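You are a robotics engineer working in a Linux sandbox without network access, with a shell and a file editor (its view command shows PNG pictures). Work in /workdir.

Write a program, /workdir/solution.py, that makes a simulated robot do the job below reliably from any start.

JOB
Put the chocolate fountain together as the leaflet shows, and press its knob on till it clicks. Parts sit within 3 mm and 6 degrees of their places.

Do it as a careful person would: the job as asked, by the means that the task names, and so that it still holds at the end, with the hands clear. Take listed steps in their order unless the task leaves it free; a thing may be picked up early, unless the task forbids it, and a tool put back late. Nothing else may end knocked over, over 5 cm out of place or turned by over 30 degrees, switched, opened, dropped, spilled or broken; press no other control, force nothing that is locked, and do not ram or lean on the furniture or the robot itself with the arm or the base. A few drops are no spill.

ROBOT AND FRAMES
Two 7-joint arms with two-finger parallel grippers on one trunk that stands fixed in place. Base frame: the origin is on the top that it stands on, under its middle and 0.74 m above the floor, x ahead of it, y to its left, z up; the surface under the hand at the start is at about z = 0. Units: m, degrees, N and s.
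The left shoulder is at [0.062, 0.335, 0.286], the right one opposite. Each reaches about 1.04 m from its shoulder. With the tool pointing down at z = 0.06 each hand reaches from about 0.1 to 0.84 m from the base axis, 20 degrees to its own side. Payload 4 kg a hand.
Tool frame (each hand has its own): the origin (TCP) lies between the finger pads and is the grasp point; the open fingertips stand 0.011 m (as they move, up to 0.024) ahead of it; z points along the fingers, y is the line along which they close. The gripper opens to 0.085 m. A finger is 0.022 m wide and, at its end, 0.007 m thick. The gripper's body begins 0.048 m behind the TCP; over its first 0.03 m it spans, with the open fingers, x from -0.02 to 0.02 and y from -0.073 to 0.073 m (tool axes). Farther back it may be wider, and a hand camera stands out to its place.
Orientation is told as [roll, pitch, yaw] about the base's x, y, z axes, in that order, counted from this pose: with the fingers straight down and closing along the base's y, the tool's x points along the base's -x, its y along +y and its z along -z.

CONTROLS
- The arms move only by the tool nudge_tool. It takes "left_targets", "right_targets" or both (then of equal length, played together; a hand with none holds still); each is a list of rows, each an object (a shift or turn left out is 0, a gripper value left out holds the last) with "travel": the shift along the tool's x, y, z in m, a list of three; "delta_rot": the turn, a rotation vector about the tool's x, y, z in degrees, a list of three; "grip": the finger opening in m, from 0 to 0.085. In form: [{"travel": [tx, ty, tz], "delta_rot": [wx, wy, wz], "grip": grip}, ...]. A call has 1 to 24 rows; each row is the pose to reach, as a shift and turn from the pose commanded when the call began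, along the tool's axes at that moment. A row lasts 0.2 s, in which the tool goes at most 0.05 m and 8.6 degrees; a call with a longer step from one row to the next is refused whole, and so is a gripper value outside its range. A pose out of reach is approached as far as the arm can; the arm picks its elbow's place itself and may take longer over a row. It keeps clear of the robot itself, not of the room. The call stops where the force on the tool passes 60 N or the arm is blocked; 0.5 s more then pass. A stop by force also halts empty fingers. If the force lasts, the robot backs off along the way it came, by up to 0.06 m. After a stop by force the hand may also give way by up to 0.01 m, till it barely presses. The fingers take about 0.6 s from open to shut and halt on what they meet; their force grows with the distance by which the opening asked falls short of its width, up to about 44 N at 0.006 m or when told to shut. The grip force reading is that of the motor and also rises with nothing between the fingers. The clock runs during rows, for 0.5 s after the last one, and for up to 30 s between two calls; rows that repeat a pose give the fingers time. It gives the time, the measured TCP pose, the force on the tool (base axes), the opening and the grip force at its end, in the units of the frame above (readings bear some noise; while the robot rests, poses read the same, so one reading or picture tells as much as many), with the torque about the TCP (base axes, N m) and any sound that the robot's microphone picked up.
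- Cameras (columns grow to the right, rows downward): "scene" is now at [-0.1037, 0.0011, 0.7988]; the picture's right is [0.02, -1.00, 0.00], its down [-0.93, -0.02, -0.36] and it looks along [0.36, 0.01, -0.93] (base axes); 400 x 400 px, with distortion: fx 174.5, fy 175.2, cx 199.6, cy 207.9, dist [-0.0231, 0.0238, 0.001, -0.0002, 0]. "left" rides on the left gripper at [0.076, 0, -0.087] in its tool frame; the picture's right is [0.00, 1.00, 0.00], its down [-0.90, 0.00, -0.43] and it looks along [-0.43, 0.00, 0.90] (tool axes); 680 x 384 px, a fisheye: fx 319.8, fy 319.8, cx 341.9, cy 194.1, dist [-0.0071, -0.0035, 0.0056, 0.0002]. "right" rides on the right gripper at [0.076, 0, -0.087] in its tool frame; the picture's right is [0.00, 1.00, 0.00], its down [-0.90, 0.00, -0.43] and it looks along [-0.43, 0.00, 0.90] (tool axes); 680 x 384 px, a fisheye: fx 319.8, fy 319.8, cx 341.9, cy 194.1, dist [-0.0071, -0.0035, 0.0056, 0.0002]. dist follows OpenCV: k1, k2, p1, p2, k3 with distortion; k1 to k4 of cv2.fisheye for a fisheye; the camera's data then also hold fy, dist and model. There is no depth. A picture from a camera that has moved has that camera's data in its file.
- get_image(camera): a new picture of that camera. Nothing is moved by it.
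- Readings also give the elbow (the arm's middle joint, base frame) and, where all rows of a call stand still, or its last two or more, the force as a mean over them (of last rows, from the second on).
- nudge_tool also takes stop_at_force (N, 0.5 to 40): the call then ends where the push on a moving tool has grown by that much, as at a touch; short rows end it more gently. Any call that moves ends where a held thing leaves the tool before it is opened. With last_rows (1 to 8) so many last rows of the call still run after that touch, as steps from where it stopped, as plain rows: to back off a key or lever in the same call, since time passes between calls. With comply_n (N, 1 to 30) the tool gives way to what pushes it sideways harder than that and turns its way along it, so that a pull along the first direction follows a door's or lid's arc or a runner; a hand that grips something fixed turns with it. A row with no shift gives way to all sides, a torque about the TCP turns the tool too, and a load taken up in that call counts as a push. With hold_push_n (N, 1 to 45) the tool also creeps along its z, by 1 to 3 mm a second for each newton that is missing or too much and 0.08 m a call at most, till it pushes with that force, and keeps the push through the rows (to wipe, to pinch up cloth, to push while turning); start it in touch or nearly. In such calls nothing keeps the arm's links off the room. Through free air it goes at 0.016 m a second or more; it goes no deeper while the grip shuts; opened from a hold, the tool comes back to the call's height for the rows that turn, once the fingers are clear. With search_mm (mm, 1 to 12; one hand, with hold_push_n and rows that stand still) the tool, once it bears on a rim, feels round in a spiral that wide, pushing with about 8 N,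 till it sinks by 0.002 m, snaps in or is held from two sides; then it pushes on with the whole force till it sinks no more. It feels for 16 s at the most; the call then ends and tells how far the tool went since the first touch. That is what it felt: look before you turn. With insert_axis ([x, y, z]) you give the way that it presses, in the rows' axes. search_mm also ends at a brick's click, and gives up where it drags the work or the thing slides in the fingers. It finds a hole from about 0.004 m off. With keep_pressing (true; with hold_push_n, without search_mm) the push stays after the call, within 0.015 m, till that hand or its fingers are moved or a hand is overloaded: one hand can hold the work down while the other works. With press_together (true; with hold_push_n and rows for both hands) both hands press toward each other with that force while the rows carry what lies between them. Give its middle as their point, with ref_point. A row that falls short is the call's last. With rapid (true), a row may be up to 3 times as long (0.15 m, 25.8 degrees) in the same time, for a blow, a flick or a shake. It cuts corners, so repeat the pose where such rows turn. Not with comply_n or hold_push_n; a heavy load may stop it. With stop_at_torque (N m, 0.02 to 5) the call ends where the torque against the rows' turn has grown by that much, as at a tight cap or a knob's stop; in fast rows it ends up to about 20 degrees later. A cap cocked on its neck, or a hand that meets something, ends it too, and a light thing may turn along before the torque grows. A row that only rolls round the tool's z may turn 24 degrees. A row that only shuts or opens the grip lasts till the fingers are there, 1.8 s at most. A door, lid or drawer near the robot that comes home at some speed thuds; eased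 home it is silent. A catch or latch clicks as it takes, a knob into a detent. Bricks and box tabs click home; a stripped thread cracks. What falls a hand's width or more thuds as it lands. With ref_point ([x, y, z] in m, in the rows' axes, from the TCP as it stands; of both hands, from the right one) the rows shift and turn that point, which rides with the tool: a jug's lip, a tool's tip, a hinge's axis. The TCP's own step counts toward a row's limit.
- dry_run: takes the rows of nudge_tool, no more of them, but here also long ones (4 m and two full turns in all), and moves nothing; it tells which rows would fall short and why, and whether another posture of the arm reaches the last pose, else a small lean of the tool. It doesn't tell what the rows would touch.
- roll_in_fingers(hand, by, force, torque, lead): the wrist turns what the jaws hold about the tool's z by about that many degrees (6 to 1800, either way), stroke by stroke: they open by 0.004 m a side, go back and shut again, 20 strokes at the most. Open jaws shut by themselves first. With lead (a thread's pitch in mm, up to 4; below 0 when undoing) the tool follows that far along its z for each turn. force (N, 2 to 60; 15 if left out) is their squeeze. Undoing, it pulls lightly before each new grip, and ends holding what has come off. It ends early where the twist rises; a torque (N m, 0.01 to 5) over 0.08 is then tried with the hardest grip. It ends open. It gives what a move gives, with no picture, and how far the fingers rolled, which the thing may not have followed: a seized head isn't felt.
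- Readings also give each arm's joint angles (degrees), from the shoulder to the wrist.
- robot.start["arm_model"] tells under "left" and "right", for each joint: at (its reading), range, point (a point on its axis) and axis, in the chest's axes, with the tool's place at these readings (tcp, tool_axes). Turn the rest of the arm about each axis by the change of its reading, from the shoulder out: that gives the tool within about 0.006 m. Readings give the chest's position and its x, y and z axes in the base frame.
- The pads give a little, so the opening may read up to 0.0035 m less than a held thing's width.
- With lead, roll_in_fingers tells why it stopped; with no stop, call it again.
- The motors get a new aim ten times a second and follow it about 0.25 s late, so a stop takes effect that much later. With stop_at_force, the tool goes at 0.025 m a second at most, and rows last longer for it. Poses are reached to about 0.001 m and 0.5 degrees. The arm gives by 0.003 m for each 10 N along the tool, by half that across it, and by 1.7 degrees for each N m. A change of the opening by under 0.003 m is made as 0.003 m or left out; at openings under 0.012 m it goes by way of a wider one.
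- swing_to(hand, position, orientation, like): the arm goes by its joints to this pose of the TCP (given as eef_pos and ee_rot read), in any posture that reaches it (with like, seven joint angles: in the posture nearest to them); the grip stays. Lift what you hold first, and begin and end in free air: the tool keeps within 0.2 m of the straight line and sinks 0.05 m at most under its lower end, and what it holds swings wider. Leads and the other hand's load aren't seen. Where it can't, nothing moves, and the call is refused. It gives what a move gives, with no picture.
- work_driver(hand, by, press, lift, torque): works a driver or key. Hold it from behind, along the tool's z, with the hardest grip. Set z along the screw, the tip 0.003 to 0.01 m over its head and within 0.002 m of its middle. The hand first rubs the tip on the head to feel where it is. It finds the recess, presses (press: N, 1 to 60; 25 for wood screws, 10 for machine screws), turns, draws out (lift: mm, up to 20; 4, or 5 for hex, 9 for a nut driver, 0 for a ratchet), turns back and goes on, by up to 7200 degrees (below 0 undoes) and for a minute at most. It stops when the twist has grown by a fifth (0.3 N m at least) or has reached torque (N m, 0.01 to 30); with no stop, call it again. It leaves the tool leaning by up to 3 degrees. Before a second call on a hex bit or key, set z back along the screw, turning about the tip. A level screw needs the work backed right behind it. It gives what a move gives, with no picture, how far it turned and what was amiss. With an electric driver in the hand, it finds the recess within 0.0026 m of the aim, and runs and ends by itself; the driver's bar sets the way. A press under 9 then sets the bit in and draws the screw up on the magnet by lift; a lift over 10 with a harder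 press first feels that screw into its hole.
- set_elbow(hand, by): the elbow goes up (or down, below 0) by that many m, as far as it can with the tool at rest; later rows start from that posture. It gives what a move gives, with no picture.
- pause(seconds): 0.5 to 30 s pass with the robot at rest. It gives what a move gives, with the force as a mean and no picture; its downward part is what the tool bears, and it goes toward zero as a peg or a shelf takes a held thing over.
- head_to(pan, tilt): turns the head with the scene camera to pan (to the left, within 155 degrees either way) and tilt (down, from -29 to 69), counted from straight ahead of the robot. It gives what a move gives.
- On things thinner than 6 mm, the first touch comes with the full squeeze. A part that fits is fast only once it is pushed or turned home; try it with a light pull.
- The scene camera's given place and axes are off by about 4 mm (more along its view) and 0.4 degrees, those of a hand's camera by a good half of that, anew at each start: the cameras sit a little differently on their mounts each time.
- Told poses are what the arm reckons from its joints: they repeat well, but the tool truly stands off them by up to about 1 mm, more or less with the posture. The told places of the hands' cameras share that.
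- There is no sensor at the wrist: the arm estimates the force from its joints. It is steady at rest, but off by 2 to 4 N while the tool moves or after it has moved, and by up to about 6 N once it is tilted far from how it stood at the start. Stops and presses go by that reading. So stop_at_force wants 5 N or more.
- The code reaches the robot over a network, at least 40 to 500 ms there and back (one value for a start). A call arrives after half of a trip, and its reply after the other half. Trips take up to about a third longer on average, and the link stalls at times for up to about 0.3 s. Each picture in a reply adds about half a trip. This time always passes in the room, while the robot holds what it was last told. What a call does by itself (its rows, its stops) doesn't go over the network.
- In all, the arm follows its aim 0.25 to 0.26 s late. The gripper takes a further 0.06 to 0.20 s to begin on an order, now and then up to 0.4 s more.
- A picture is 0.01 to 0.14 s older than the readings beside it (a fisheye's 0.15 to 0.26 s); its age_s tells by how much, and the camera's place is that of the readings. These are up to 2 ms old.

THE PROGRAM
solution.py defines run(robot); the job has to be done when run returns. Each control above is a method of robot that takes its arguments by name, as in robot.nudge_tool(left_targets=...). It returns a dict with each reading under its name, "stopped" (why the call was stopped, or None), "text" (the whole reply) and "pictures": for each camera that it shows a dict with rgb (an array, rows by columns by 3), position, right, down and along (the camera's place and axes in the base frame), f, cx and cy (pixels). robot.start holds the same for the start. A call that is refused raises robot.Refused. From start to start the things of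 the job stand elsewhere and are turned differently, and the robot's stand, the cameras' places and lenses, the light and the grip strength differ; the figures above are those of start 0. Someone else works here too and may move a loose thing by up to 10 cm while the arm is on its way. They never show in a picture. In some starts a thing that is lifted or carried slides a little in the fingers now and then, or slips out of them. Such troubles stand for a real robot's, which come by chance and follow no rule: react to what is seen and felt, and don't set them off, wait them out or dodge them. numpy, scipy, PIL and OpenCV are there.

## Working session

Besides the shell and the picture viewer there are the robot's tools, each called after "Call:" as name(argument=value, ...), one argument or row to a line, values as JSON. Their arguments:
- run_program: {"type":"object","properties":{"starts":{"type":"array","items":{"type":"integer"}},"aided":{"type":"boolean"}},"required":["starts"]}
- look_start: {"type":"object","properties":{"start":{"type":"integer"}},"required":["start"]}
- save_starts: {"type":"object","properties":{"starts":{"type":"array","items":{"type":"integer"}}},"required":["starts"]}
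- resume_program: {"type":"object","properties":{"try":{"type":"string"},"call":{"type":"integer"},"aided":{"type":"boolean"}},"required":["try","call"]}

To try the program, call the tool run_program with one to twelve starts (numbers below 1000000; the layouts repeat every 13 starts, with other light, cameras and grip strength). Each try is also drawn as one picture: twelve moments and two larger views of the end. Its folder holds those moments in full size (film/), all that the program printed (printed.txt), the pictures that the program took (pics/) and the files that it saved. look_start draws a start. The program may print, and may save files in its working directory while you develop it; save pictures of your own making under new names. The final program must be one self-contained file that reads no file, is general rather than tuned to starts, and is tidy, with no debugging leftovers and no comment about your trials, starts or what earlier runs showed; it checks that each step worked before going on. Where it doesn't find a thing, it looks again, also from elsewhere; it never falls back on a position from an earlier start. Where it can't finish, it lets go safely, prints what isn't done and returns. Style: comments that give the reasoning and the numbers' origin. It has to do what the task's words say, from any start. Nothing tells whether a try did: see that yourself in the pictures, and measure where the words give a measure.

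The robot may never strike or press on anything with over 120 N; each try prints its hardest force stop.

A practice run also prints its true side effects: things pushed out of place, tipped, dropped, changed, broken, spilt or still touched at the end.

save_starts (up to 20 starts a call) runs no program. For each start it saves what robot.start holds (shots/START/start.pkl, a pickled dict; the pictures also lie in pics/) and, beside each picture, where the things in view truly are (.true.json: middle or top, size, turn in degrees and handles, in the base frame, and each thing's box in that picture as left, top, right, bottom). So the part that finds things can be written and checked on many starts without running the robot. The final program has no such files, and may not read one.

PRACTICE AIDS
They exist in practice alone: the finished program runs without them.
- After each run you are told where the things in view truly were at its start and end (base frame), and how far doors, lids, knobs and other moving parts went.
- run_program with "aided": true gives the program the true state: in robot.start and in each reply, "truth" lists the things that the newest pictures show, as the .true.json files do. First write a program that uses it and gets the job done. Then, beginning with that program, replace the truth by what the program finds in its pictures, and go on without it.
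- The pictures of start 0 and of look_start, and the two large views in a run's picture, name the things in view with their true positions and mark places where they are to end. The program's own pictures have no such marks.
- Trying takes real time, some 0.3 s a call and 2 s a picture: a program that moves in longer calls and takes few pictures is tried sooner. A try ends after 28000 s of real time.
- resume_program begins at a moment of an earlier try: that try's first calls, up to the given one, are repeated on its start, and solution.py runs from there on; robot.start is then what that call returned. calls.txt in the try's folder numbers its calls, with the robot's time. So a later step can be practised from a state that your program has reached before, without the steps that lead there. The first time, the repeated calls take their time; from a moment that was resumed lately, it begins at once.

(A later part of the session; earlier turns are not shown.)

```bash
cd /workdir; cat dev/p_head.py dev/p_motion.py
```

```text
"""Puts the chocolate fountain together as its leaflet shows."""
import copy
from dataclasses import dataclass

import cv2
import numpy as np
from scipy.optimize import least_squares
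from scipy.spatial.transform import Rotation

UP = np.array([0.0, 0.0, 1.0])
FINGERS_DOWN = np.diag([-1.0, 1.0, -1.0])
CAMERA_IN_TOOL = np.array([0.076, 0.0, -0.087])
WIDE_OPEN = 0.085


class Stuck(Exception):
    """The job cannot go on."""


# ---------------------------------------------------------------------------
# Poses. A pose is [x, y, z, bearing, lean]. The bearing is the side on which
# the hand's camera stands (degrees from the base's x). The lean turns the hand
# about its closing line, so the pads stay parallel to an upright part; below 0
# the wrist leans away from the camera, which then stands over the part.
# ---------------------------------------------------------------------------

def heading(bearing):
    angle = np.radians(bearing)
    return np.stack([np.cos(angle), np.sin(angle), 0 * angle], -1)


def attitude(bearing, lean):
    """The tool's axes, as columns."""
    out = heading(bearing)
    lean = np.radians(lean)[..., None]
    x = np.cos(lean) * out - np.sin(lean) * UP
    z = -np.sin(lean) * out - np.cos(lean) * UP
    return np.stack([x, np.cross(z, x), z], -1)


def axes_of(pose):
    return attitude(pose[..., 3], pose[..., 4])


def shifted(pose, by):
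    return pose + np.concatenate([by, np.zeros(np.shape(by)[:-1] + (2,))], -1)


def at_height(pose, z):
    return shifted(pose, (z - pose[..., 2:3]) * UP)


def fingertip(width):
    """How far the tips stand ahead of the TCP: they swing on 0.057 m links."""
    return 0.0247 - 0.057 * (1 - np.sqrt(1 - (width / 0.114 - 0.087) ** 2))


def box_points(x, y, z, pitch=0.008):
    """Points on the faces of a box given by three ranges."""
    ticks = [np.linspace(a, b, 1 + int(np.ceil(abs(b - a) / pitch))) for a, b in (x, y, z)]
    grid = np.stack(np.meshgrid(*ticks, indexing='ij'), -1)
    skin = np.ones(grid.shape[:3], bool)
    skin[1:-1, 1:-1, 1:-1] = False
    return grid[skin]


def ring_points(radius, heights, count=20):
    ring = radius * heading(np.arange(count) * 360.0 / count)
    return np.concatenate([ring + z * UP for z in heights])


def finger_boxes(width):
    """Pad, finger and links of both fingers, and the body, as ranges in the tool frame."""
    tip, half = fingertip(width), width / 2
    one = [((-0.011, 0.011), (half, half + 0.008), (tip - 0.022, tip)),
           ((-0.011, 0.011), (half, half + 0.014), (tip - 0.038, tip - 0.022)),
           ((-0.016, 0.016), (half + 0.003, half + 0.030), (tip - 0.058, tip - 0.038)),
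           ((-0.020, 0.020), (min(half, 0.02), 0.063 + 0.12 * width), (-0.048, tip - 0.058))]
    return one + [(x, (-y[1], -y[0]), z) for x, y, z in one] + [((-0.02, 0.02), (-0.073, 0.073), (-0.095, -0.048))]


def hand_points(width):
    """The hand's skin, with the housing on its back, the camera and its bracket
    as the other hand's camera sees them, and the wrist."""
    body = [((-0.062, -0.030), (-0.025, 0.025), (-0.126, -0.084)),
            ((0.062, 0.098), (-0.020, 0.020), (-0.120, -0.086)),
            ((0.036, 0.062), (-0.012, 0.012), (-0.130, -0.106))]
    return np.concatenate([box_points(*box) for box in finger_boxes(width) + body]
                          + [ring_points(0.042, np.arange(-0.2, -0.09, 0.015))])


# ---------------------------------------------------------------------------
# What the arms must keep clear of
# ---------------------------------------------------------------------------

# The furniture round the table, as boxes (low corner, high corner), read off
# the head camera's pictures: the wall, its shelves, the counter on the right,
# and the back of the table, where cloths lie.
FURNITURE = np.array([[[0.650, -1, -1], [2, 1, 2]],
                      [[0.440, -0.5, 0.575], [2, 0.65, 2]],
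                      [[0.050, -2, -1], [2, -0.515, 0.17]],
                      [[0.400, -1, -1], [2, 1, 0.08]]])
# The robot's own fixed parts, as upright tubes (x, y, outer radius, top, inner
# radius): the arms' feet and the head's mast with its bracket.
FIXTURES = np.array([[0.06, 0.33, 0.056, 0.2, 0], [0.06, -0.33, 0.056, 0.2, 0], [-0.045, 0, 0.05, 1.0, 0],
                     [0, 0, 0.055, 0.15, 0], [0.05, 0, 0.035, 0.135, 0]])
LINK_RADIUS = 0.055


def gap_to_tubes(points, tubes):
    x, y, z = (points[..., k, None] for k in range(3))
    off_axis = np.hypot(x - tubes[:, 0], y - tubes[:, 1])
    return np.maximum(np.maximum(off_axis - tubes[:, 2], tubes[:, 4] - off_axis), z - tubes[:, 3]).min(-1)


def gap_to_room(points):
    spot = points[..., None, :]
    beyond = np.maximum(FURNITURE[:, 0] - spot, spot - FURNITURE[:, 1])
    boxes = np.linalg.norm(np.maximum(beyond, 0), axis=-1).min(-1)
    # The leaflet (0.42 m wide, 0.265 m high) leans back by 25 degrees at the
    # middle of the table's back; 3 cm all round allow for how it was put down.
    x, y, z = np.moveaxis(points, -1, 0)
    leaflet = np.maximum.reduce([0.91 * (0.39 - x) + 0.42 * z, np.abs(y) - 0.26, z - 0.28])
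    return np.minimum(boxes, leaflet)


def gap_to_all(points, tubes):
    return np.minimum(gap_to_tubes(points, np.concatenate([tubes, FIXTURES])), gap_to_room(points))


def hand_gap(poses, skin, tubes):
    """The least gap between the hand and everything else, for each pose."""
    return gap_to_all(poses[..., None, :3] + skin @ np.swapaxes(axes_of(poses), -1, -2), tubes).min(-1)


# ---------------------------------------------------------------------------
# One arm: its kinematics, and its moves
# ---------------------------------------------------------------------------

class Arm:
    SWIVELS = (-45.0, -30.0, -15.0, 0.0, 15.0, 30.0, 45.0)

    def __init__(self, robot, side):
        self.robot, self.side = robot, side
        self.sign = 1.0 if side == 'left' else -1.0
        model = robot.start['arm_model'][side]
        chest = np.array(robot.start['chest position'])
        self.model_at = np.array(model['at'])
        self.limits = np.array(model['range']).T
        self.model_points = np.array(model['point']) + chest
        self.model_axes = np.array(model['axis'])
        self.model_axes /= np.linalg.norm(self.model_axes, axis=1)[:, None]
        self.model_tcp = np.array(model['tcp']) + chest
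        self.model_tool = np.array(model['tool_axes']).T
        _, self.zero_tool, points, self.zero_axes = (a[0] for a in self.chain(np.zeros((1, 7))))
        self.shoulder = points[1]
        self.upper = points[3, 2] - points[1, 2]
        self.fore = points[5, 2] - points[3, 2]
        self.hand = np.linalg.norm(self.model_tcp - self.model_points[5])
        # Parked, the hand hangs over the table's own side, 0.1 m over the tallest part.
        self.park = np.array([0.24, 0.42 * self.sign, 0.30, 180 + 70 * self.sign, 0.0])
        self.parked = self.postures(self.park[None], np.zeros(1))[0]
        self.parked_outline = self.outline(self.parked)
        self.mount = np.zeros(6)
        self.read(robot.start)
        self.aim_here()

    # -- kinematics, each for many postures at once

    def chain(self, joints):
        """TCP, tool axes, and each joint's point and axis."""
        turn = np.broadcast_to(np.eye(3), (len(joints), 3, 3))
        shift = np.zeros((len(joints), 3))
        points, axes = [], []
        for k, (point, axis) in enumerate(zip(self.model_points, self.model_axes)):
            points.append(turn @ point + shift)
            axes.append(turn @ axis)
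            angle = np.radians(joints[:, k] - self.model_at[k])
            turn = turn @ Rotation.from_rotvec(angle[:, None] * axis).as_matrix()
            shift = points[-1] - turn @ point
        return (turn @ self.model_tcp + shift, turn @ self.model_tool,
                np.stack(points, 1), np.stack(axes, 1))

    def follow(self, joints, poses, rounds=2):
        """The postures that reach the poses with the least joint motion, which
        is how the robot picks its elbow's place."""
        wanted = axes_of(poses)
        for _ in range(rounds):
            tcp, tool, points, axes = self.chain(joints)
            twist = 0.5 * np.cross(tool, wanted, axis=1).sum(2)
            miss = np.concatenate([poses[:, :3] - tcp, twist], 1)
            slope = np.concatenate([np.cross(axes, tcp[:, None] - points), axes], 2)
            normal = np.swapaxes(slope, 1, 2) @ slope + 1e-5 * np.eye(6)
            step = (slope @ np.linalg.solve(normal, miss[..., None]))[..., 0]
            joints = joints + np.degrees(np.clip(step, -0.5, 0.5))
        return joints

    def postures(self, poses, swivels):
        """Postures for the poses, the elbow swung by so much from straight up."""
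        tool = axes_of(poses)
        line = poses[:, :3] - self.hand * tool[:, :, 2] - self.shoulder
        span = np.linalg.norm(line, axis=1, keepdims=True)
        line = line / span
        span = np.clip(span, self.upper - self.fore + 0.01, self.upper + self.fore - 0.001)
        along = (self.upper ** 2 - self.fore ** 2 + span ** 2) / (2 * span)
        level = np.cross(UP, line)
        level /= np.linalg.norm(level, axis=1, keepdims=True) + 1e-9
        swivels = np.radians(swivels)[:, None]
        out = np.cos(swivels) * np.cross(line, level) + np.sin(swivels) * level
        elbow = along * line + np.sqrt(self.upper ** 2 - along ** 2) * out
        upper, fore = elbow / self.upper, (span * line - elbow) / self.fore
        hinge = np.cross(upper, fore)
        hinge /= np.linalg.norm(hinge, axis=1, keepdims=True)
        upper_axes, fore_axes = (np.stack([np.cross(hinge, z), hinge, z], -1) for z in (upper, fore))
        first = self.zyz(upper_axes)
        leans_back = np.abs(first[:, 2]) > 90
        first[leans_back] = first[leans_back] * [1, -1, 1] + [180, 0, 180]
        bend = np.degrees(np.arccos((upper * fore).sum(1, keepdims=True)))
        last = self.zyz(np.swapaxes(fore_axes, 1, 2) @ tool @ self.zero_tool.T)
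        joints = np.concatenate([first, bend, last], 1) * np.sign(self.zero_axes[:, 1:].sum(1))
        return self.follow((joints + 180) % 360 - 180, poses, 3)

    @staticmethod
    def zyz(turn):
        return np.degrees(np.stack([np.arctan2(turn[:, 1, 2], turn[:, 0, 2]),
                                    np.arccos(np.clip(turn[:, 2, 2], -1, 1)),
                                    np.arctan2(turn[:, 2, 1], -turn[:, 2, 0])], 1))

    def link_points(self, joints):
        """Points along the links, from the upper arm's middle to the gripper."""
        tcp, _, points, _ = self.chain(joints)
        shoulder, elbow, wrist = points[:, 1], points[:, 3], points[:, 5]
        spans = [(shoulder, elbow, (0.5, 0.75)), (elbow, wrist, (0, 0.2, 0.4, 0.6, 0.8)),
                 (wrist, tcp, (0, 0.15, 0.3))]
        return np.stack([a + t * (b - a) for a, b, parts in spans for t in parts], 1), tcp

    def outline(self, joints):
        """Points along the links and the hand, for one posture."""
        links, tcp = self.link_points(joints[None])
        return np.concatenate([links[0], (links[0, -1] + tcp) / 2, tcp])

    def ease(self, joints, tubes, others, poses=None):
        """Rates postures: 1 with 5 cm round the links and 15 degrees to spare
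        in every joint, 0 at 1 cm or 3 degrees, and below 0 if not to be used."""
        links, tcp = self.link_points(joints)
        apart = np.linalg.norm(links[:, :, None] - others, axis=-1).min(-1) - 1.5 * LINK_RADIUS
        gap = np.minimum(gap_to_all(links, tubes), apart).min(1) - LINK_RADIUS
        spare = np.minimum(joints - self.limits[0], self.limits[1] - joints).min(1)
        # A nearly straight elbow is as awkward as a joint at its stop.
        spare = np.minimum(spare, joints[:, 3] - 20)
        rating = np.minimum(np.minimum((gap - 0.01) / 0.04, (spare - 3) / 12), 1)
        if poses is not None:
            rating[np.linalg.norm(tcp - poses[:, :3], axis=1) > 0.005] = -1
        return rating

    def ease_along(self, joints, path, tubes, others):
        """The worst rating on each of many paths (along the first axis)."""
        joints, ease = joints.copy(), np.ones(len(joints))
        for poses in path:
            alive = ease > 0
            if alive.any():
                joints[alive] = self.follow(joints[alive], poses[alive])
                ease[alive] = np.minimum(ease[alive], self.ease(joints[alive], tubes, others, poses[alive]))
        return ease

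    # -- readings

    def read(self, reply):
        side = self.side
        self.reply = reply
        self.position = np.array(reply[side + '_eef_pos'])
        turn = Rotation.from_euler('xyz', reply[side + '_ee_rot'], degrees=True)
        self.axes = turn.as_matrix() @ FINGERS_DOWN
        self.force = np.array(reply[side + '_contact_force'])
        self.width = reply[side + '_gripper_width']
        self.squeeze = reply[side + '_gripper_force']
        self.joints = np.array(reply[side + '_joint angles'])
        self.stopped = reply['stopped']

    def aim_here(self):
        """Takes the measured pose as the commanded one, as the robot does after a stop."""
        self.aim_position, self.aim_axes = self.position, self.axes
        bearing = np.degrees(np.arctan2(-self.axes[0, 1], self.axes[1, 1]) + np.pi)
        lean = np.degrees(np.arctan2(-self.axes[2, 0], -self.axes[2, 2]))
        self.pose = np.r_[self.position, bearing, lean]

    def aim_at(self, pose):
        self.pose, self.aim_position, self.aim_axes = pose, pose[:3], axes_of(pose)

    # -- moves. Rows count from the commanded pose, so that is kept track of:
    # counting from the measured one would add each move's error to the next.

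    def move(self, goal, step=0.04, grip=None, **options):
        """Goes straight to a pose. Tells whether it got there without a stop."""
        start, way = self.pose, goal - self.pose
        way[3] = (way[3] + 180) % 360 - 180
        # 6 degrees a row stays under the 8.6 allowed and within half a turn a call.
        count = int(np.ceil(max(np.linalg.norm(way[:3]) / step, np.hypot(*way[3:]) / 6, 1)))
        path = start + np.linspace(0, 1, count + 1)[1:, None] * way
        for part in np.array_split(path, int(np.ceil(count / 24))):
            travel = (part[:, :3] - self.aim_position) @ self.aim_axes
            turns = Rotation.from_matrix(self.aim_axes.T @ axes_of(part)).as_rotvec(degrees=True)
            rows = [{'travel': a.tolist(), 'delta_rot': b.tolist()} for a, b in zip(travel, turns)]
            if grip is not None:
                rows[0]['grip'] = float(grip)
            self.read(self.robot.nudge_tool(**{self.side + '_targets': rows}, **options))
            if self.stopped and "on the row's line" in self.stopped:
                done = (self.position - start[:3]) @ way[:3] / max(way[:3] @ way[:3], 1e-12)
                self.aim_at(start + done * way)
            elif self.stopped:
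                self.aim_here()
            else:
                self.aim_at(part[-1])
            if self.stopped:
                return False
        return np.linalg.norm(self.position - goal[:3]) < 0.005

    def grip(self, width):
        rows = [{'travel': [0.0, 0.0, 0.0], 'grip': float(width)}]
        self.read(self.robot.nudge_tool(**{self.side + '_targets': rows}))

    def swing(self, pose, joints):
        """Goes by the joints to a pose, in a given posture."""
        angles = Rotation.from_matrix(axes_of(pose) @ FINGERS_DOWN).as_euler('xyz', degrees=True)
        try:
            self.read(self.robot.swing_to(hand=self.side, position=pose[:3].tolist(),
                                          orientation=angles.tolist(), like=joints.tolist()))
        except self.robot.Refused:
            return False
        if self.stopped:
            self.aim_here()
        else:
            self.aim_at(pose)
        return not self.stopped
```

```bash
cd /workdir; cat dev/p_parts.py dev/p_plan.py
```

```text
# ---------------------------------------------------------------------------
# The parts. All are bodies of revolution and go on the way up that they stand.
# Sizes are in mm, heights over the part's own foot, read off close pictures.
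# ---------------------------------------------------------------------------

@dataclass
class Mark:
    """What shows of a part at one height: edges that are circles of these radii,
    or with `tone` a disc (first radius) that stands out from a ring round it."""
    height: float
    radii: tuple
    tone: object = None
    near_half: bool = False     # the part itself hides the far half


@dataclass(eq=False)
class Part:
    name: str
    body: list              # upright tubes (outer radius, top, inner radius) that enclose it
    marks: list
    width: float = 0.0      # its width where it is gripped
    low: float = 0.0        # how far down the fingers reach on it
    at: np.ndarray = None   # where its foot is (m), once it has been found

    def __post_init__(self):
        self.body, self.width, self.low = np.array(self.body) / 1000, self.width / 1000, self.low / 1000
        self.radius, self.height, _ = self.body.max(0)
        self.hull = np.concatenate([ring_points(outer, [0, top]) for outer, top, _ in self.body])
        self.opening = max(self.width + 0.016, 0.04)

    def tubes(self):
        return np.array([[*self.at[:2], outer, self.at[2] + top, inner] for outer, top, inner in self.body])

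    def grasp(self, foot, bearing, lean):
        """The hand's pose when it holds the part with its foot there. The axis
        crosses the pads 11.5 mm behind their tips, and the pads' lower corners
        (11 mm off their middle line) come down to `low`."""
        bearing, lean = np.broadcast_arrays(bearing, float(lean))
        angle = np.radians(np.abs(lean))[..., None]
        crossing = foot + (self.low + 0.011 * np.sin(angle) + 0.0115 * np.cos(angle)) * UP
        tcp = crossing - (fingertip(self.width) - 0.0115) * attitude(bearing, lean)[..., 2]
        return np.concatenate([tcp, bearing[..., None], lean[..., None]], -1)


def whiteness(image):
    """High for white plastic, and about equally low for bright but yellow wood and for slate."""
    return 2.5 * image[..., 2] - 1.5 * image[..., 0]


def coolness(image):
    return image[..., 2] - image[..., 0]


def dark_warmth(image):
    """The knob is as dark as the slate boards but less blue. What is brighter
    than half the picture's white doesn't count at all."""
    return np.clip(-3 * image[..., 0] - 2, 0, 1) * (1 + image[..., 0] - image[..., 2])


def fountain_parts():
    """All parts, the easiest to make out first."""
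    tiers = [Part(name, [(radius, 15, 0), (20.5, 36, 0)],
                  [Mark(0, (radius,)), Mark(13, (crease,)), Mark(35.8, (20.5, 16.4))], 41, 20)
             for name, radius, crease in (('large tier', 60, 45), ('middle tier', 48, 37.8), ('small tier', 36, 30.5))]
    spacers = [Part('spacer', [(20.5, 22, 0)], [Mark(22, (20.5, 17)), Mark(22, (15, 17.5, 20), coolness)], 41, 7) for _ in range(3)]
    return [Part('base', [(76, 67, 0), (70, 80, 57), (12, 112, 0)],
                 [Mark(70, (68.5,)), Mark(80, (66, 60)), Mark(94.5, (11.3,))]),
            Part('basin', [(88, 32, 64), (64, 4, 0), (21, 32, 0)],
                 [Mark(4, (65,)), Mark(29, (88,)), Mark(31.2, (85, 21, 16.8))], 42, 8),
            *tiers,
            Part('crown', [(28.5, 28, 0)], [Mark(15, (16,)), Mark(28, (28.2, 25.3))], 56.4, 12),
            Part('seal', [(22, 10, 0)], [Mark(10, (22, 12.4))], 44, 1.5),
            *spacers,
            Part('column', [(16, 170, 0)], [Mark(170, (16, 13.3))], 32, 145),
            Part('auger', [(11, 190, 0)],
                 [Mark(189.7, (3.7,)), Mark(189.7, (3.3, 4.5, 8), whiteness),
                  Mark(130, (7, 11.5, 17), whiteness), Mark(50, (7, 11.5, 17), whiteness)], 8, 167),
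            Part('knob', [(11, 24, 0)], [Mark(23, (10, 11.5, 16), dark_warmth), Mark(22, (10.8,))], 22, 11)]


@dataclass
class Step:
    part: str
    seat: float     # the part's foot over the base's foot when it is on (m)
    leans: tuple    # leans of the hand that suit, the best first


# The leaflet's order. To take a ring far down the column, the hand has to lean
# so far that its camera passes beside the column.
STEPS = [Step('seal', 0.070, (-25, -15, -35, 0)),
         Step('basin', 0.080, (-25, -35, -15, 0)),
         Step('auger', 0.094, (0, -15, -30)),
         Step('column', 0.094, (0, -15, -30)),
         Step('spacer', 0.112, (-56, -60)),
         Step('large tier', 0.122, (-56, -50)),
         Step('spacer', 0.158, (-50, -56)),
         Step('middle tier', 0.168, (-40, -50, -56)),
         Step('spacer', 0.204, (-40, -50, -56)),
         Step('small tier', 0.214, (-40, -30, -50)),
         Step('crown', 0.250, (-40, -30, -50)),
         Step('knob', 0.272, (-25, -35, -15, 0))]


# ---------------------------------------------------------------------------
# Planning: which hand takes a part, from which side, and in which posture
# ---------------------------------------------------------------------------

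ENTRY, LOOK, PICK, LIFT, ACROSS, GATE, HOVER, SEAT = range(8)


@dataclass
class Route:
    """One way to bring a part to the fountain."""
    arm: Arm
    part: Part
    joints: np.ndarray      # the posture to begin in
    poses: np.ndarray       # from ENTRY to SEAT
    merit: float


def between(poses, length=0.03, turn=6.0):
    """Fills in straight legs between the poses along the first axis."""
    path = [poses[:1]]
    for start, goal in zip(poses[:-1], poses[1:]):
        way = goal - start
        count = max(np.linalg.norm(way[..., :3], axis=-1).max() / length, np.abs(way[..., 3:]).max() / turn)
        path.append(np.linspace(start, goal, 1 + int(np.ceil(count)))[1:])
    return np.concatenate(path)


class Planner:
    BEARINGS = np.arange(0.0, 360.0, 10.0)

    def __init__(self, arms, parts):
        self.arms, self.parts = arms, parts
        self.stack = parts[:1]

    def loose(self):
        return [part for part in self.parts if part not in self.stack and part.at is not None]

    def tubes(self, without=None):
        found = [part.tubes() for part in self.parts if part.at is not None and part is not without]
        return np.concatenate(found + [np.zeros((0, 5))])

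    def other(self, arm):
        return self.arms[arm is self.arms[0]]

    def waypoints(self, part, seat, lean, take, put):
        """The poses from ENTRY to SEAT, for bearings at which to take the part
        and to put it on."""
        clear = max(other.at[2] + other.height for other in self.loose()) + 0.025
        over = max(other.at[2] + other.height for other in self.stack) + 0.02
        pick = part.grasp(part.at, take, lean)
        seat = part.grasp(self.stack[0].at + seat * UP, put, lean)
        hold = pick[..., 2:3] - part.at[2]
        # From 8 cm back along the fingers the part shows in the picture's middle.
        look = shifted(pick, -0.08 * axes_of(pick)[..., 2])
        entry = at_height(look, np.maximum(look[..., 2:3], max(clear, 0.15) + 0.03))
        hover = at_height(seat, over + hold)
        # From the gate the camera sees the fountain's top past the part's far edge.
        gate = shifted(hover, -min(part.radius + 0.035 - lean / 3000, 0.105) * heading(put))
        lift = at_height(pick, clear + hold)
        return np.stack([entry, look, pick, lift, at_height(gate, max(clear, over) + hold), gate, hover, seat])

    def routes(self, arm, part, seat, lean):
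        """All routes with one hand and lean that the hand and the arm have room for."""
        things, skin = self.tubes(without=part), hand_points(part.opening)
        poses = self.waypoints(part, seat, lean, self.BEARINGS, self.BEARINGS)
        gaps, usable = [], []
        for legs in (poses[:LIFT], poses[ACROSS:]):
            reach = np.linalg.norm(legs[..., :3] - arm.hand * axes_of(legs)[..., 2] - arm.shoulder, axis=-1)
            near = (reach.min(0) > 0.25) & (reach.max(0) < 0.72)
            gaps.append(np.zeros(len(near)))
            gaps[-1][near] = np.min([hand_gap(pose[near], skin, things) for pose in between(legs[1:], 0.04)], 0)
            usable.append(np.flatnonzero(gaps[-1] > 0.003))
        take, put, swivel = (a.ravel() for a in np.meshgrid(*usable, Arm.SWIVELS))
        turn = (self.BEARINGS[put] - self.BEARINGS[take] + 180) % 360 - 180
        tried = np.flatnonzero(np.abs(turn) <= 110)
        if not len(tried):
            return []
        # Where there is much choice, a sample of it does.
        tried = np.random.default_rng(0).permutation(tried)[:1000]
        take, put, swivel, turn = (a[tried] for a in (take, put, swivel, turn))
        poses = self.waypoints(part, seat, lean, self.BEARINGS[take], self.BEARINGS[take] + turn)
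        first = arm.postures(poses[ENTRY], swivel)
        ease = arm.ease_along(first, between(poses, 0.04, 8.0), things, self.other(arm).parked_outline)
        # Room for the arm and the hand counts most (up to 12 mm round the hand),
        # then little turning with the part and little swinging before.
        merit = (np.sqrt(ease.clip(0)) + (np.minimum(gaps[0][take], 0.012) + np.minimum(gaps[1][put], 0.012)) / 0.012
                 - np.abs(turn) / 600 - np.abs(first - arm.joints).max(1) / 600)
        return [Route(arm, part, first[k], poses[:, k], merit[k]) for k in np.flatnonzero(ease > 0)]

    def carry_is_clear(self, route):
        """Whether the hand and the part in it pass everything on the way across."""
        part, pick = route.part, route.poses[PICK]
        load = (ring_points(part.radius, [0.0]) + part.at - pick[:3]) @ axes_of(pick)
        skin = np.concatenate([hand_points(part.width), load])
        return hand_gap(between(route.poses[LIFT:SEAT]), skin, self.tubes(without=part)).min() > 0.012

    def choose(self, step):
        """The best route for a step, or None. A later lean, and a hand that has
        to reach across the fountain, are second choices."""
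        choices = [(0.15 * rank + 0.3 * (arm.sign * part.at[1] < 0), arm, part, lean)
                   for rank, lean in enumerate(step.leans) for arm in self.arms
                   for part in self.loose() if part.name == step.part]
        best = None
        for penalty, arm, part, lean in sorted(choices, key=lambda choice: choice[0]):
            if best and best.merit > 2.6 - penalty:
                break
            routes = sorted(self.routes(arm, part, step.seat, lean), key=lambda route: -route.merit)
            route = next((route for route in routes[:30] if self.carry_is_clear(route)), None)
            if route:
                route.merit -= penalty
                best = route if not best or route.merit > best.merit else best
        return best

    def swing_is_clear(self, arm, start, goal):
        """A swing turns all joints evenly; the hand gets 2 cm of room on it."""
        path = np.linspace(start, goal, 2 + int(np.abs(goal - start).max() / 4))
        things = self.tubes()
        tcp, tool, _, _ = arm.chain(path)
        points = tcp[:, None] + hand_points(WIDE_OPEN)[::4] @ np.swapaxes(tool, 1, 2)
        return (gap_to_all(points, things).min() > 0.02 and points[..., 2].min() > 0.06
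                and arm.ease(path[1:], things, self.other(arm).outline(self.other(arm).joints)).min() > 0)
```

```bash
cd /workdir; cat dev/p_view.py dev/p_truth.py dev/p_job0.py
```

```text
# ---------------------------------------------------------------------------
# Pictures from the hands' cameras
# ---------------------------------------------------------------------------

class View:
    """One picture, with where it was taken from."""

    def __init__(self, arm, picture):
        self.arm, self.picture = arm, picture
        self.told_position = np.array(picture['position'])
        self.told_axes = Rotation.from_matrix([picture['right'], picture['down'], picture['along']])
        # In the logarithm an edge is as strong in shade as in light; the 12
        # keeps the grain of the darkest parts down.
        self.image = np.log(np.asarray(picture['rgb'], np.float32) + 12)
        self.image -= np.percentile(self.image[..., 1], 90)
        rows, columns = np.indices(self.image.shape[:2])
        inside = np.hypot(columns - picture['cx'], rows - picture['cy']) < picture['f']
        self.free = inside.astype(np.float32)
        for box in finger_boxes(arm.width):
            self.hide(arm.position + box_points(*box, pitch=0.03) @ arm.axes.T)

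    def camera(self, mount=None):
        """The camera's place and axes, given how it is shifted and turned on its mount."""
        mount = self.arm.mount if mount is None else mount
        return (self.told_position + self.told_axes.inv().apply(mount[:3]),
                (Rotation.from_rotvec(-mount[3:]) * self.told_axes).as_matrix())

    def project(self, points, mount=None):
        position, axes = self.camera(mount)
        seen, lens = (points - position) @ axes.T, self.picture
        off_axis = np.hypot(seen[..., 0], seen[..., 1]) + 1e-9
        angle = np.arctan2(off_axis, seen[..., 2])
        bent = angle * np.polyval(np.float32([*lens['dist'][::-1], 1]), np.minimum(angle, 1.2) ** 2)
        return seen[..., :2] * (bent / off_axis)[..., None] * [lens['f'], lens['fy']] + [lens['cx'], lens['cy']]

    def hide(self, points):
        """Masks what lies behind the convex body round these points."""
        hull = cv2.convexHull(self.project(points).round().astype(np.int32))
        cv2.fillConvexPoly(self.free, hull, 0)
        cv2.polylines(self.free, [hull], True, 0, 5)

    def without(self, parts):
        """The same picture with these parts masked."""
        view = copy.copy(self)
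        view.free = self.free.copy()
        for part in parts:
            view.hide(part.at + part.hull)
        return view

    def flat(self, xs, ys, z):
        """The picture as it falls on a level plane, and where that is in sight."""
        where = self.project(np.stack(np.broadcast_arrays(xs, ys[:, None], z), -1)).astype(np.float32)
        return (cv2.remap(self.image, where, None, cv2.INTER_LINEAR, borderMode=cv2.BORDER_REPLICATE),
                cv2.remap(self.free, where, None, cv2.INTER_LINEAR))


# ---------------------------------------------------------------------------
# Finding parts. Seen on a level plane at a mark's height, the mark is a true
# circle of known size, so one correlation tries it at every place of a grid.
# ---------------------------------------------------------------------------

def ring_weights(offsets, inner, outer):
    """Weights that average over a ring; the offsets from its middle are complex numbers, in cells."""
    ring = np.clip(np.minimum(np.abs(offsets) - inner, outer - np.abs(offsets)) + 0.5, 0, 1)
    return ring / ring.sum()


def correlate(values, weights):
    return cv2.matchTemplate(np.float32(values), np.float32(weights), cv2.TM_CCORR)


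def edge_evidence(image, free, blur, line, normal):
    """How much of a line lies on edges that run its way, and how much of it is in sight."""
    image = cv2.GaussianBlur(image, (0, 0), blur)
    dx, dy = (cv2.Sobel(image, cv2.CV_32F, *way, ksize=1) * blur for way in ((1, 0), (0, 1)))
    xx, yy, xy = (cv2.transform(a * b, np.ones((1, 3))) for a, b in ((dx, dx), (dy, dy), (dx, dy)))
    # Any clear edge counts alike, whichever side is the brighter, since steel
    # mirrors what is round it. Steps of under about 10 % fade out with the grain.
    weight = free / (2 * cv2.GaussianBlur(xx + yy, (0, 0), 2 * blur) + 0.01)
    found = correlate(np.dstack([(xx - yy) * weight, 2 * xy * weight]),
                      np.dstack([line * np.cos(2 * normal), line * np.sin(2 * normal)]))
    return np.array([found, correlate(free, line)])


def spot_evidence(tone, free, disc, surround):
    """How clearly a disc's tone stands out from its surround, against the
    unevenness of both, and how much of the disc is in sight."""
    means, unevenness = [], 0.03 ** 2
    for weights in (surround, disc):
        seen, total, squares = (correlate(free * tone ** power, weights) for power in range(3))
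        means.append(total / (seen + 1e-3))
        unevenness = unevenness + np.abs(squares / (seen + 1e-3) - means[-1] ** 2)
    step = means[1] - means[0]
    return np.array([seen * step / np.sqrt(step ** 2 + 16 * unevenness), seen])


def evidence(view, mark, xs, ys, z):
    """For a part with its foot at each place of a grid: how much of one mark
    the picture bears out, and how much of it is in sight."""
    pitch = xs[1] - xs[0]
    radii, height = np.array(mark.radii) / 1000 / pitch, z + mark.height / 1000
    to_camera = view.told_position - [xs.mean(), ys.mean(), height]
    # A pixel's width at that distance decides how fine a detail is worth taking.
    blur = max(0.7 * np.linalg.norm(to_camera) / view.picture['f'] / pitch, 0.6)
    pad = int(radii.max() + 3 + 4 * blur)
    image, free = view.flat(*(ticks[0] + pitch * np.arange(-pad, len(ticks) + pad) for ticks in (xs, ys)), height)
    offsets = np.arange(-pad, pad + 1) + 1j * np.arange(-pad, pad + 1)[:, None]
    if mark.tone:
        tone = mark.tone(cv2.GaussianBlur(image, (0, 0), 1.5 * blur))
        return spot_evidence(tone, free, ring_weights(offsets, -1, radii[0]), ring_weights(offsets, *radii[1:]))
    line = np.mean([ring_weights(offsets, radius - 0.5, radius + 0.5) for radius in radii], 0)
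    if mark.near_half:
        line *= 2 * (offsets.real * to_camera[0] + offsets.imag * to_camera[1] > 0)
    return edge_evidence(image, free, blur, line, np.angle(offsets))


def ticks_round(centre, reach, pitch):
    steps = np.arange(-np.ceil(reach / pitch), np.ceil(reach / pitch) + 1)
    return centre[0] + pitch * steps, centre[1] + pitch * steps


def peak(score, xs, ys):
    """The best place, to a fraction of a cell, and its score."""
    row, column = np.unravel_index(np.argmax(score), score.shape)
    place = []
    for line, k, ticks in ((score[row], column, xs), (score[:, column], row, ys)):
        a, b, c = line[k - 1:k + 2] if 0 < k < len(line) - 1 else (0, 1, 0)
        place.append(ticks[k] + (ticks[1] - ticks[0]) * 0.5 * (a - c) / min(a - 2 * b + c, -1e-9))
    return np.array(place), score[row, column]


def match(views, marks, xs, ys, z, slack=0.0):
    """The share of a part's marks that the views bear out, for each place of a
    grid. Each view may be off by the slack. What is hardly in sight counts little."""
    cells = 1 + 2 * int(round(slack / (xs[1] - xs[0])))
    found = np.zeros((len(marks), len(ys), len(xs)))
    seen = found + 0.25 * np.sqrt(len(views))
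    for view in views:
        # Farther than 0.25 m to its side, a camera sees things too slantwise.
        rows = np.abs(ys - view.told_position[1]) < 0.25
        for k, mark in enumerate(marks if rows.any() else []):
            more, in_sight = evidence(view, mark, xs, ys[rows], z)
            found[k, rows] += cv2.dilate(more, np.ones((cells, cells)))
            seen[k, rows] += in_sight
    # By the roots, a part with all its marks beats one that shares a few clear ones with it.
    return np.sqrt((found / seen).clip(0)).mean(0) ** 2


def settle(views, marks, near, reach=0.007, slack=0.0):
    """Where a part's foot fits best round a guess, and how well."""
    xs, ys = ticks_round(near, reach, 0.0007)
    place, score = peak(match(views, marks, xs, ys, near[2], slack), xs, ys)
    return np.r_[place, near[2]], score


def search(views, part, levels, others, slack, ban=()):
    """Where on the table a part fits best, clear of the others, and how well."""
    xs, ys = np.arange(0.06, 0.46, 0.0025), np.arange(-0.5, 0.5, 0.0025)
    finds, views = [], [view.without(others) for view in views]
    for z in levels:
        score = match(views, part.marks, xs, ys, z, 0.002)
        for other in others:
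            score[np.hypot(xs - other.at[0], ys[:, None] - other.at[1]) < other.radius + part.radius - 0.008] = 0
        for b in ban: score[np.hypot(xs - b[0], ys[:, None] - b[1]) < 0.025] = 0
        for _ in range(3):
            place, _ = peak(score, xs, ys)
            score[np.hypot(xs - place[0], ys[:, None] - place[1]) < 0.012] = 0
            finds.append(settle(views, part.marks, np.r_[place, z], slack=slack))
    return max(finds, key=lambda find: find[1] * (1 + 10 * find[0][2]))


def calibrate(arms, views, parts):
    """Finds how the cameras sit on their mounts: so that all views agree on
    where the parts stand. Left alone, they differ by up to 5 mm."""
    parts = [part for part in parts if part.radius > 0.012]
    middles = np.array([np.mean([mark.height for mark in part.marks]) / 1000 * UP for part in parts])
    likely = np.tile([0.002, 0.002, 0.004, *np.radians([0.22] * 3)], len(arms))

    def unpack(values):
        places = np.array([part.at for part in parts])
        places[:, :2] += 0.001 * values[len(likely):].reshape(-1, 2)
        return dict(zip(arms, (values[:len(likely)] * likely).reshape(-1, 6))), places

    def misses(values):
        mounts, places = unpack(values)
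        pixels = [view.project((places + middles)[seen], mounts[view.arm]) - where for view, seen, where in sightings]
        return np.concatenate([np.concatenate(pixels).ravel() / 0.4, values[:len(likely)], values[len(likely):] / 10])

    for reach in (0.007, 0.004, 0.003):
        sightings = []
        for view in views:
            places, scores = map(np.array, zip(*(settle([view], part.marks, part.at, reach) for part in parts)))
            sightings.append((view, scores > 0.25, view.project(places + middles)[scores > 0.25]))
        guess = np.r_[np.concatenate([arm.mount for arm in arms]) / likely, np.zeros(2 * len(parts))]
        fit = least_squares(misses, guess, loss='soft_l1')
        mounts, places = unpack(fit.x)
        for arm in arms:
            arm.mount = mounts[arm]
        for part, place in zip(parts, places):
            part.at = place
    return fit, sightings


import pickle
np.set_printoptions(suppress=True, linewidth=200, precision=4)
TRUE = {'base': 'chocolate fountain base', 'seal': 'orange seal ring', 'basin': 'fountain basin', 'auger': 'auger', 'column': 'fountain column',
        'spacer': 'spacer ring', 'large tier': 'large tier', 'middle tier': 'middle tier', 'small tier': 'small tier', 'crown': 'fountain crown', 'knob': 'auger knob'}
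def things(reply):
    t = reply.get('truth') or []
    return t['things'] if isinstance(t, dict) else t
def log(arm, tag):
    extra = [l for l in arm.reply['text'].split('\n') if not l.startswith(('left', 'right', 'chest', 'head', 't:', 'truth', 'stops so far'))]
    print('  ', arm.side[0], tag, 't%.0f' % arm.reply['t'], (arm.position * 1000).round(1), 'F', arm.force, 'w', arm.width, arm.squeeze, 'J', arm.joints.round().astype(int), (arm.stopped or '')[:40], [e[:200] for e in extra if not e.startswith("stopped in")] or '')
COUNT = [0]
class Eyes:
    def __init__(s, robot, parts):
        s.robot, s.parts = robot, parts
    def snap(s, arm, tag):
        o = s.robot.get_image(camera=arm.side); d = dict(o['pictures'][arm.side])
        d.update(tcp=arm.position.copy(), Rt=arm.axes.copy(), w=arm.width, side=arm.side, truth=things(o), pose=arm.pose.copy())
        pickle.dump(d, open('shot_%03d_%s.pkl' % (COUNT[0], tag.replace(' ', '')), 'wb')); COUNT[0] += 1
        s.truth = things(o)
    def true(s, part, near=None):
        c = [x for x in s.truth if x['name'] == TRUE[part.name]]
        if not c: return None, None
        if near is not None: c.sort(key=lambda x: np.linalg.norm(np.array(x['centre']) - near))
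        h = 0.112 if part.name == 'base' else part.height
        return np.array(c[0]['centre']) - h / 2 * UP, c[0].get('tilt')
    def survey(s, arm, k):
        s.snap(arm, 'survey%d' % k)
        for part in s.parts:
            if part.name == 'spacer':
                c = sorted([x['centre'] for x in s.truth if x['name'] == 'spacer ring'], key=lambda c: c[1])
                if len(c) == 3: part.at = np.array(c[[p for p in s.parts if p.name == 'spacer'].index(part)]) - 0.011 * UP
            elif s.true(part)[0] is not None: part.at = s.true(part)[0]
    def locate(s, arm, part, tag):
        s.snap(arm, part.name + '_' + tag)
        return s.true(part, part.at)[0]


import time; T0 = time.time()
SURVEY = np.array([[0.25, 0.30, 0.25, 215, -20], [0.26, 0.24, 0.25, 270, -25], [0.28, 0.17, 0.25, 320, -20], [0.23, 0.08, 0.25, 270, -20]], float)

class Job:
    def __init__(self, robot):
        self.robot = robot
        self.arms = [Arm(robot, 'left'), Arm(robot, 'right')]
        self.parts = fountain_parts()
        self.plan = Planner(self.arms, self.parts)
        self.eyes = Eyes(robot, self.parts)

    def travel(self, arm, pose, joints):
        clear = self.plan.swing_is_clear(arm, arm.joints, joints)
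        if not clear:
            via = self.plan.swing_is_clear(arm, arm.joints, arm.parked), self.plan.swing_is_clear(arm, arm.parked, joints)
            print('   SWING NOT CLEAR', arm.joints, joints, via)
            if all(via): arm.swing(arm.park, arm.parked)
        ok = arm.swing(pose, joints)
        if not ok or np.abs(arm.joints - joints).max() > 10: log(arm, 'swing %s %s' % (ok, joints.round()))

    def park(self, arm):
        if np.linalg.norm(arm.position - arm.park[:3]) > 0.01:
            self.travel(arm, arm.park, arm.parked)

    def survey(self):
        for arm in self.arms:
            arm.move(np.r_[0.27, arm.sign * max(arm.sign * arm.pose[1], 0.15), 0.30, arm.pose[3:]])
        for arm in self.arms:
            poses = SURVEY * [1, arm.sign, 1, arm.sign, 1]
            self.travel(arm, poses[0], arm.postures(poses[:1], np.zeros(1))[0])
            for k, pose in enumerate(poses):
                arm.move(pose); self.eyes.survey(arm, k)
            log(arm, 'surveyed')
            self.park(arm)

    def fetch(self, step):
        for attempt in range(5):
            route = self.plan.choose(step)
            if not route: raise Stuck('no route')
            arm, part, poses = route.arm, route.part, route.poses
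            print(step.part, arm.side, 'merit %.2f' % route.merit, poses[PICK], poses[SEAT][3])
            self.park(self.plan.other(arm))
            self.travel(arm, poses[ENTRY], route.joints)
            arm.move(poses[LOOK], grip=part.opening)
            at = self.eyes.locate(arm, part, 'look')
            if np.linalg.norm(at - part.at) > 0.004:
                print('   MOVED', part.at, at); arm.move(poses[ENTRY]); part.at = self.eyes.locate(arm, part, 'again'); continue
            arm.move(shifted(poses[PICK], -0.02 * axes_of(poses[PICK])[:, 2]))
            if not arm.move(poses[PICK], step=0.005, stop_at_force=10): log(arm, 'pick')
            at = self.eyes.locate(arm, part, 'at')
            if np.linalg.norm(at - part.at) > 0.004:
                print('   MOVED late', part.at, at); arm.move(poses[LOOK]); arm.move(poses[ENTRY]); part.at = self.eyes.locate(arm, part, 'again'); continue
            arm.grip(part.width - 0.003 if part.name == 'seal' else 0); log(arm, 'grip'); w = arm.width
            ok = arm.move(shifted(poses[PICK], 0.03 * UP), step=0.02)
            at = self.eyes.locate(arm, part, 'lifted'); print('   lifted', at - part.at, self.eyes.true(part, part.at)[1])
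            ok = ok and arm.move(poses[LIFT]) and arm.move(poses[ACROSS]) and (poses[ACROSS][2] == poses[GATE][2] or arm.move(poses[GATE]))
            if not ok or abs(arm.width - w) > 0.002:
                log(arm, 'LOST'); self.eyes.snap(arm, 'lost'); print('   now', self.eyes.true(part, part.at))
                arm.move(at_height(arm.pose, poses[LIFT][2])); arm.move(poses[LIFT]); arm.move(poses[ENTRY], grip=0.085)
                part.at = self.eyes.locate(arm, part, 'again'); print('   now', self.eyes.true(part, part.at)); continue
            return route
        raise Stuck('cannot fetch')

    def put_on(self, route, step):
        arm, part, poses = route.arm, route.part, route.poses
        base = self.parts[0]
        self.eyes.snap(arm, part.name + '_gate')
        at = self.eyes.true(base)[0]
        held, tilt = self.eyes.true(part, arm.position)
        nominal = arm.pose[:3] - (poses[SEAT][:3] - base.at - step.seat * UP)
        print('   gate: held off', ((held - nominal) * 1000).round(1), tilt, 'base', at)
        if at is not None: 
            poses[ACROSS:, :2] += (at - base.at)[:2]; base.at = at
        off = held - nominal
        if part.name == 'knob':
            auger = self.eyes.true(self.parts[-2])[0]; print('   auger', auger)
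            if auger is not None: poses[HOVER:, :2] += 2 * (auger - base.at)[:2]
        poses[HOVER:, :3] -= np.where(np.abs(off) > 0.0015, off, 0)
        arm.move(poses[HOVER])
        self.eyes.snap(arm, part.name + '_hover')
        held, tilt = self.eyes.true(part, arm.position)
        if held is not None: print('   hover: held off', ((held - arm.pose[:3] + poses[SEAT][:3] - base.at - step.seat * UP) * 1000).round(1), tilt)
        ok = arm.move(shifted(poses[SEAT], -0.015 * UP), step=0.004, stop_at_force=8)
        short = arm.position[2] - poses[SEAT][2]
        log(arm, 'down: short %.1f' % (short * 1000))
        if part.name == 'knob' and short < 0.008:
            for force in (16, 24, 32):
                if 'snap' in arm.reply['text']: break
                arm.move(shifted(arm.pose, -0.016 * UP), step=0.001, stop_at_force=force); log(arm, 'press %d' % force)
        elif short > 0.007:
            self.eyes.snap(arm, part.name + '_jam'); print('   jam', self.eyes.true(part, arm.position))
            axis = (-UP @ arm.aim_axes).tolist()
            arm.read(self.robot.nudge_tool(**{arm.side + '_targets': [{'travel': [0, 0, 0]}] * 3}, hold_push_n=32 if part.name == 'knob' else 8, search_mm=4, insert_axis=axis)); arm.aim_here()
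            log(arm, 'search')
            if part.name != 'knob':
                arm.move(at_height(arm.pose, poses[SEAT][2] - 0.015), step=0.004, stop_at_force=8)
                log(arm, 'down2: short %.1f' % ((arm.position[2] - poses[SEAT][2]) * 1000))
        arm.grip(part.opening)
        arm.move(at_height(arm.pose, poses[HOVER][2])); arm.move(poses[GATE]); self.eyes.snap(arm, part.name + '_after')
        at, tilt = self.eyes.true(part, base.at + step.seat * UP)
        print('   on', (at - base.at) * 1000 if at is not None else None, tilt)
        if poses[ACROSS][2] > poses[GATE][2]: arm.move(poses[ACROSS])
        part.at = base.at + step.seat * UP; self.plan.stack.append(part)

    def do(self):
        self.survey()
        for step in STEPS:
            self.put_on(self.fetch(step), step); print('   clock', time.time() - T0)
        for arm in self.arms: self.park(arm)


def run(robot):
    try:
        Job(robot).do()
    except Stuck as why:
        print('Not done:', why)
    print(' ' * 3000 + '.')
```

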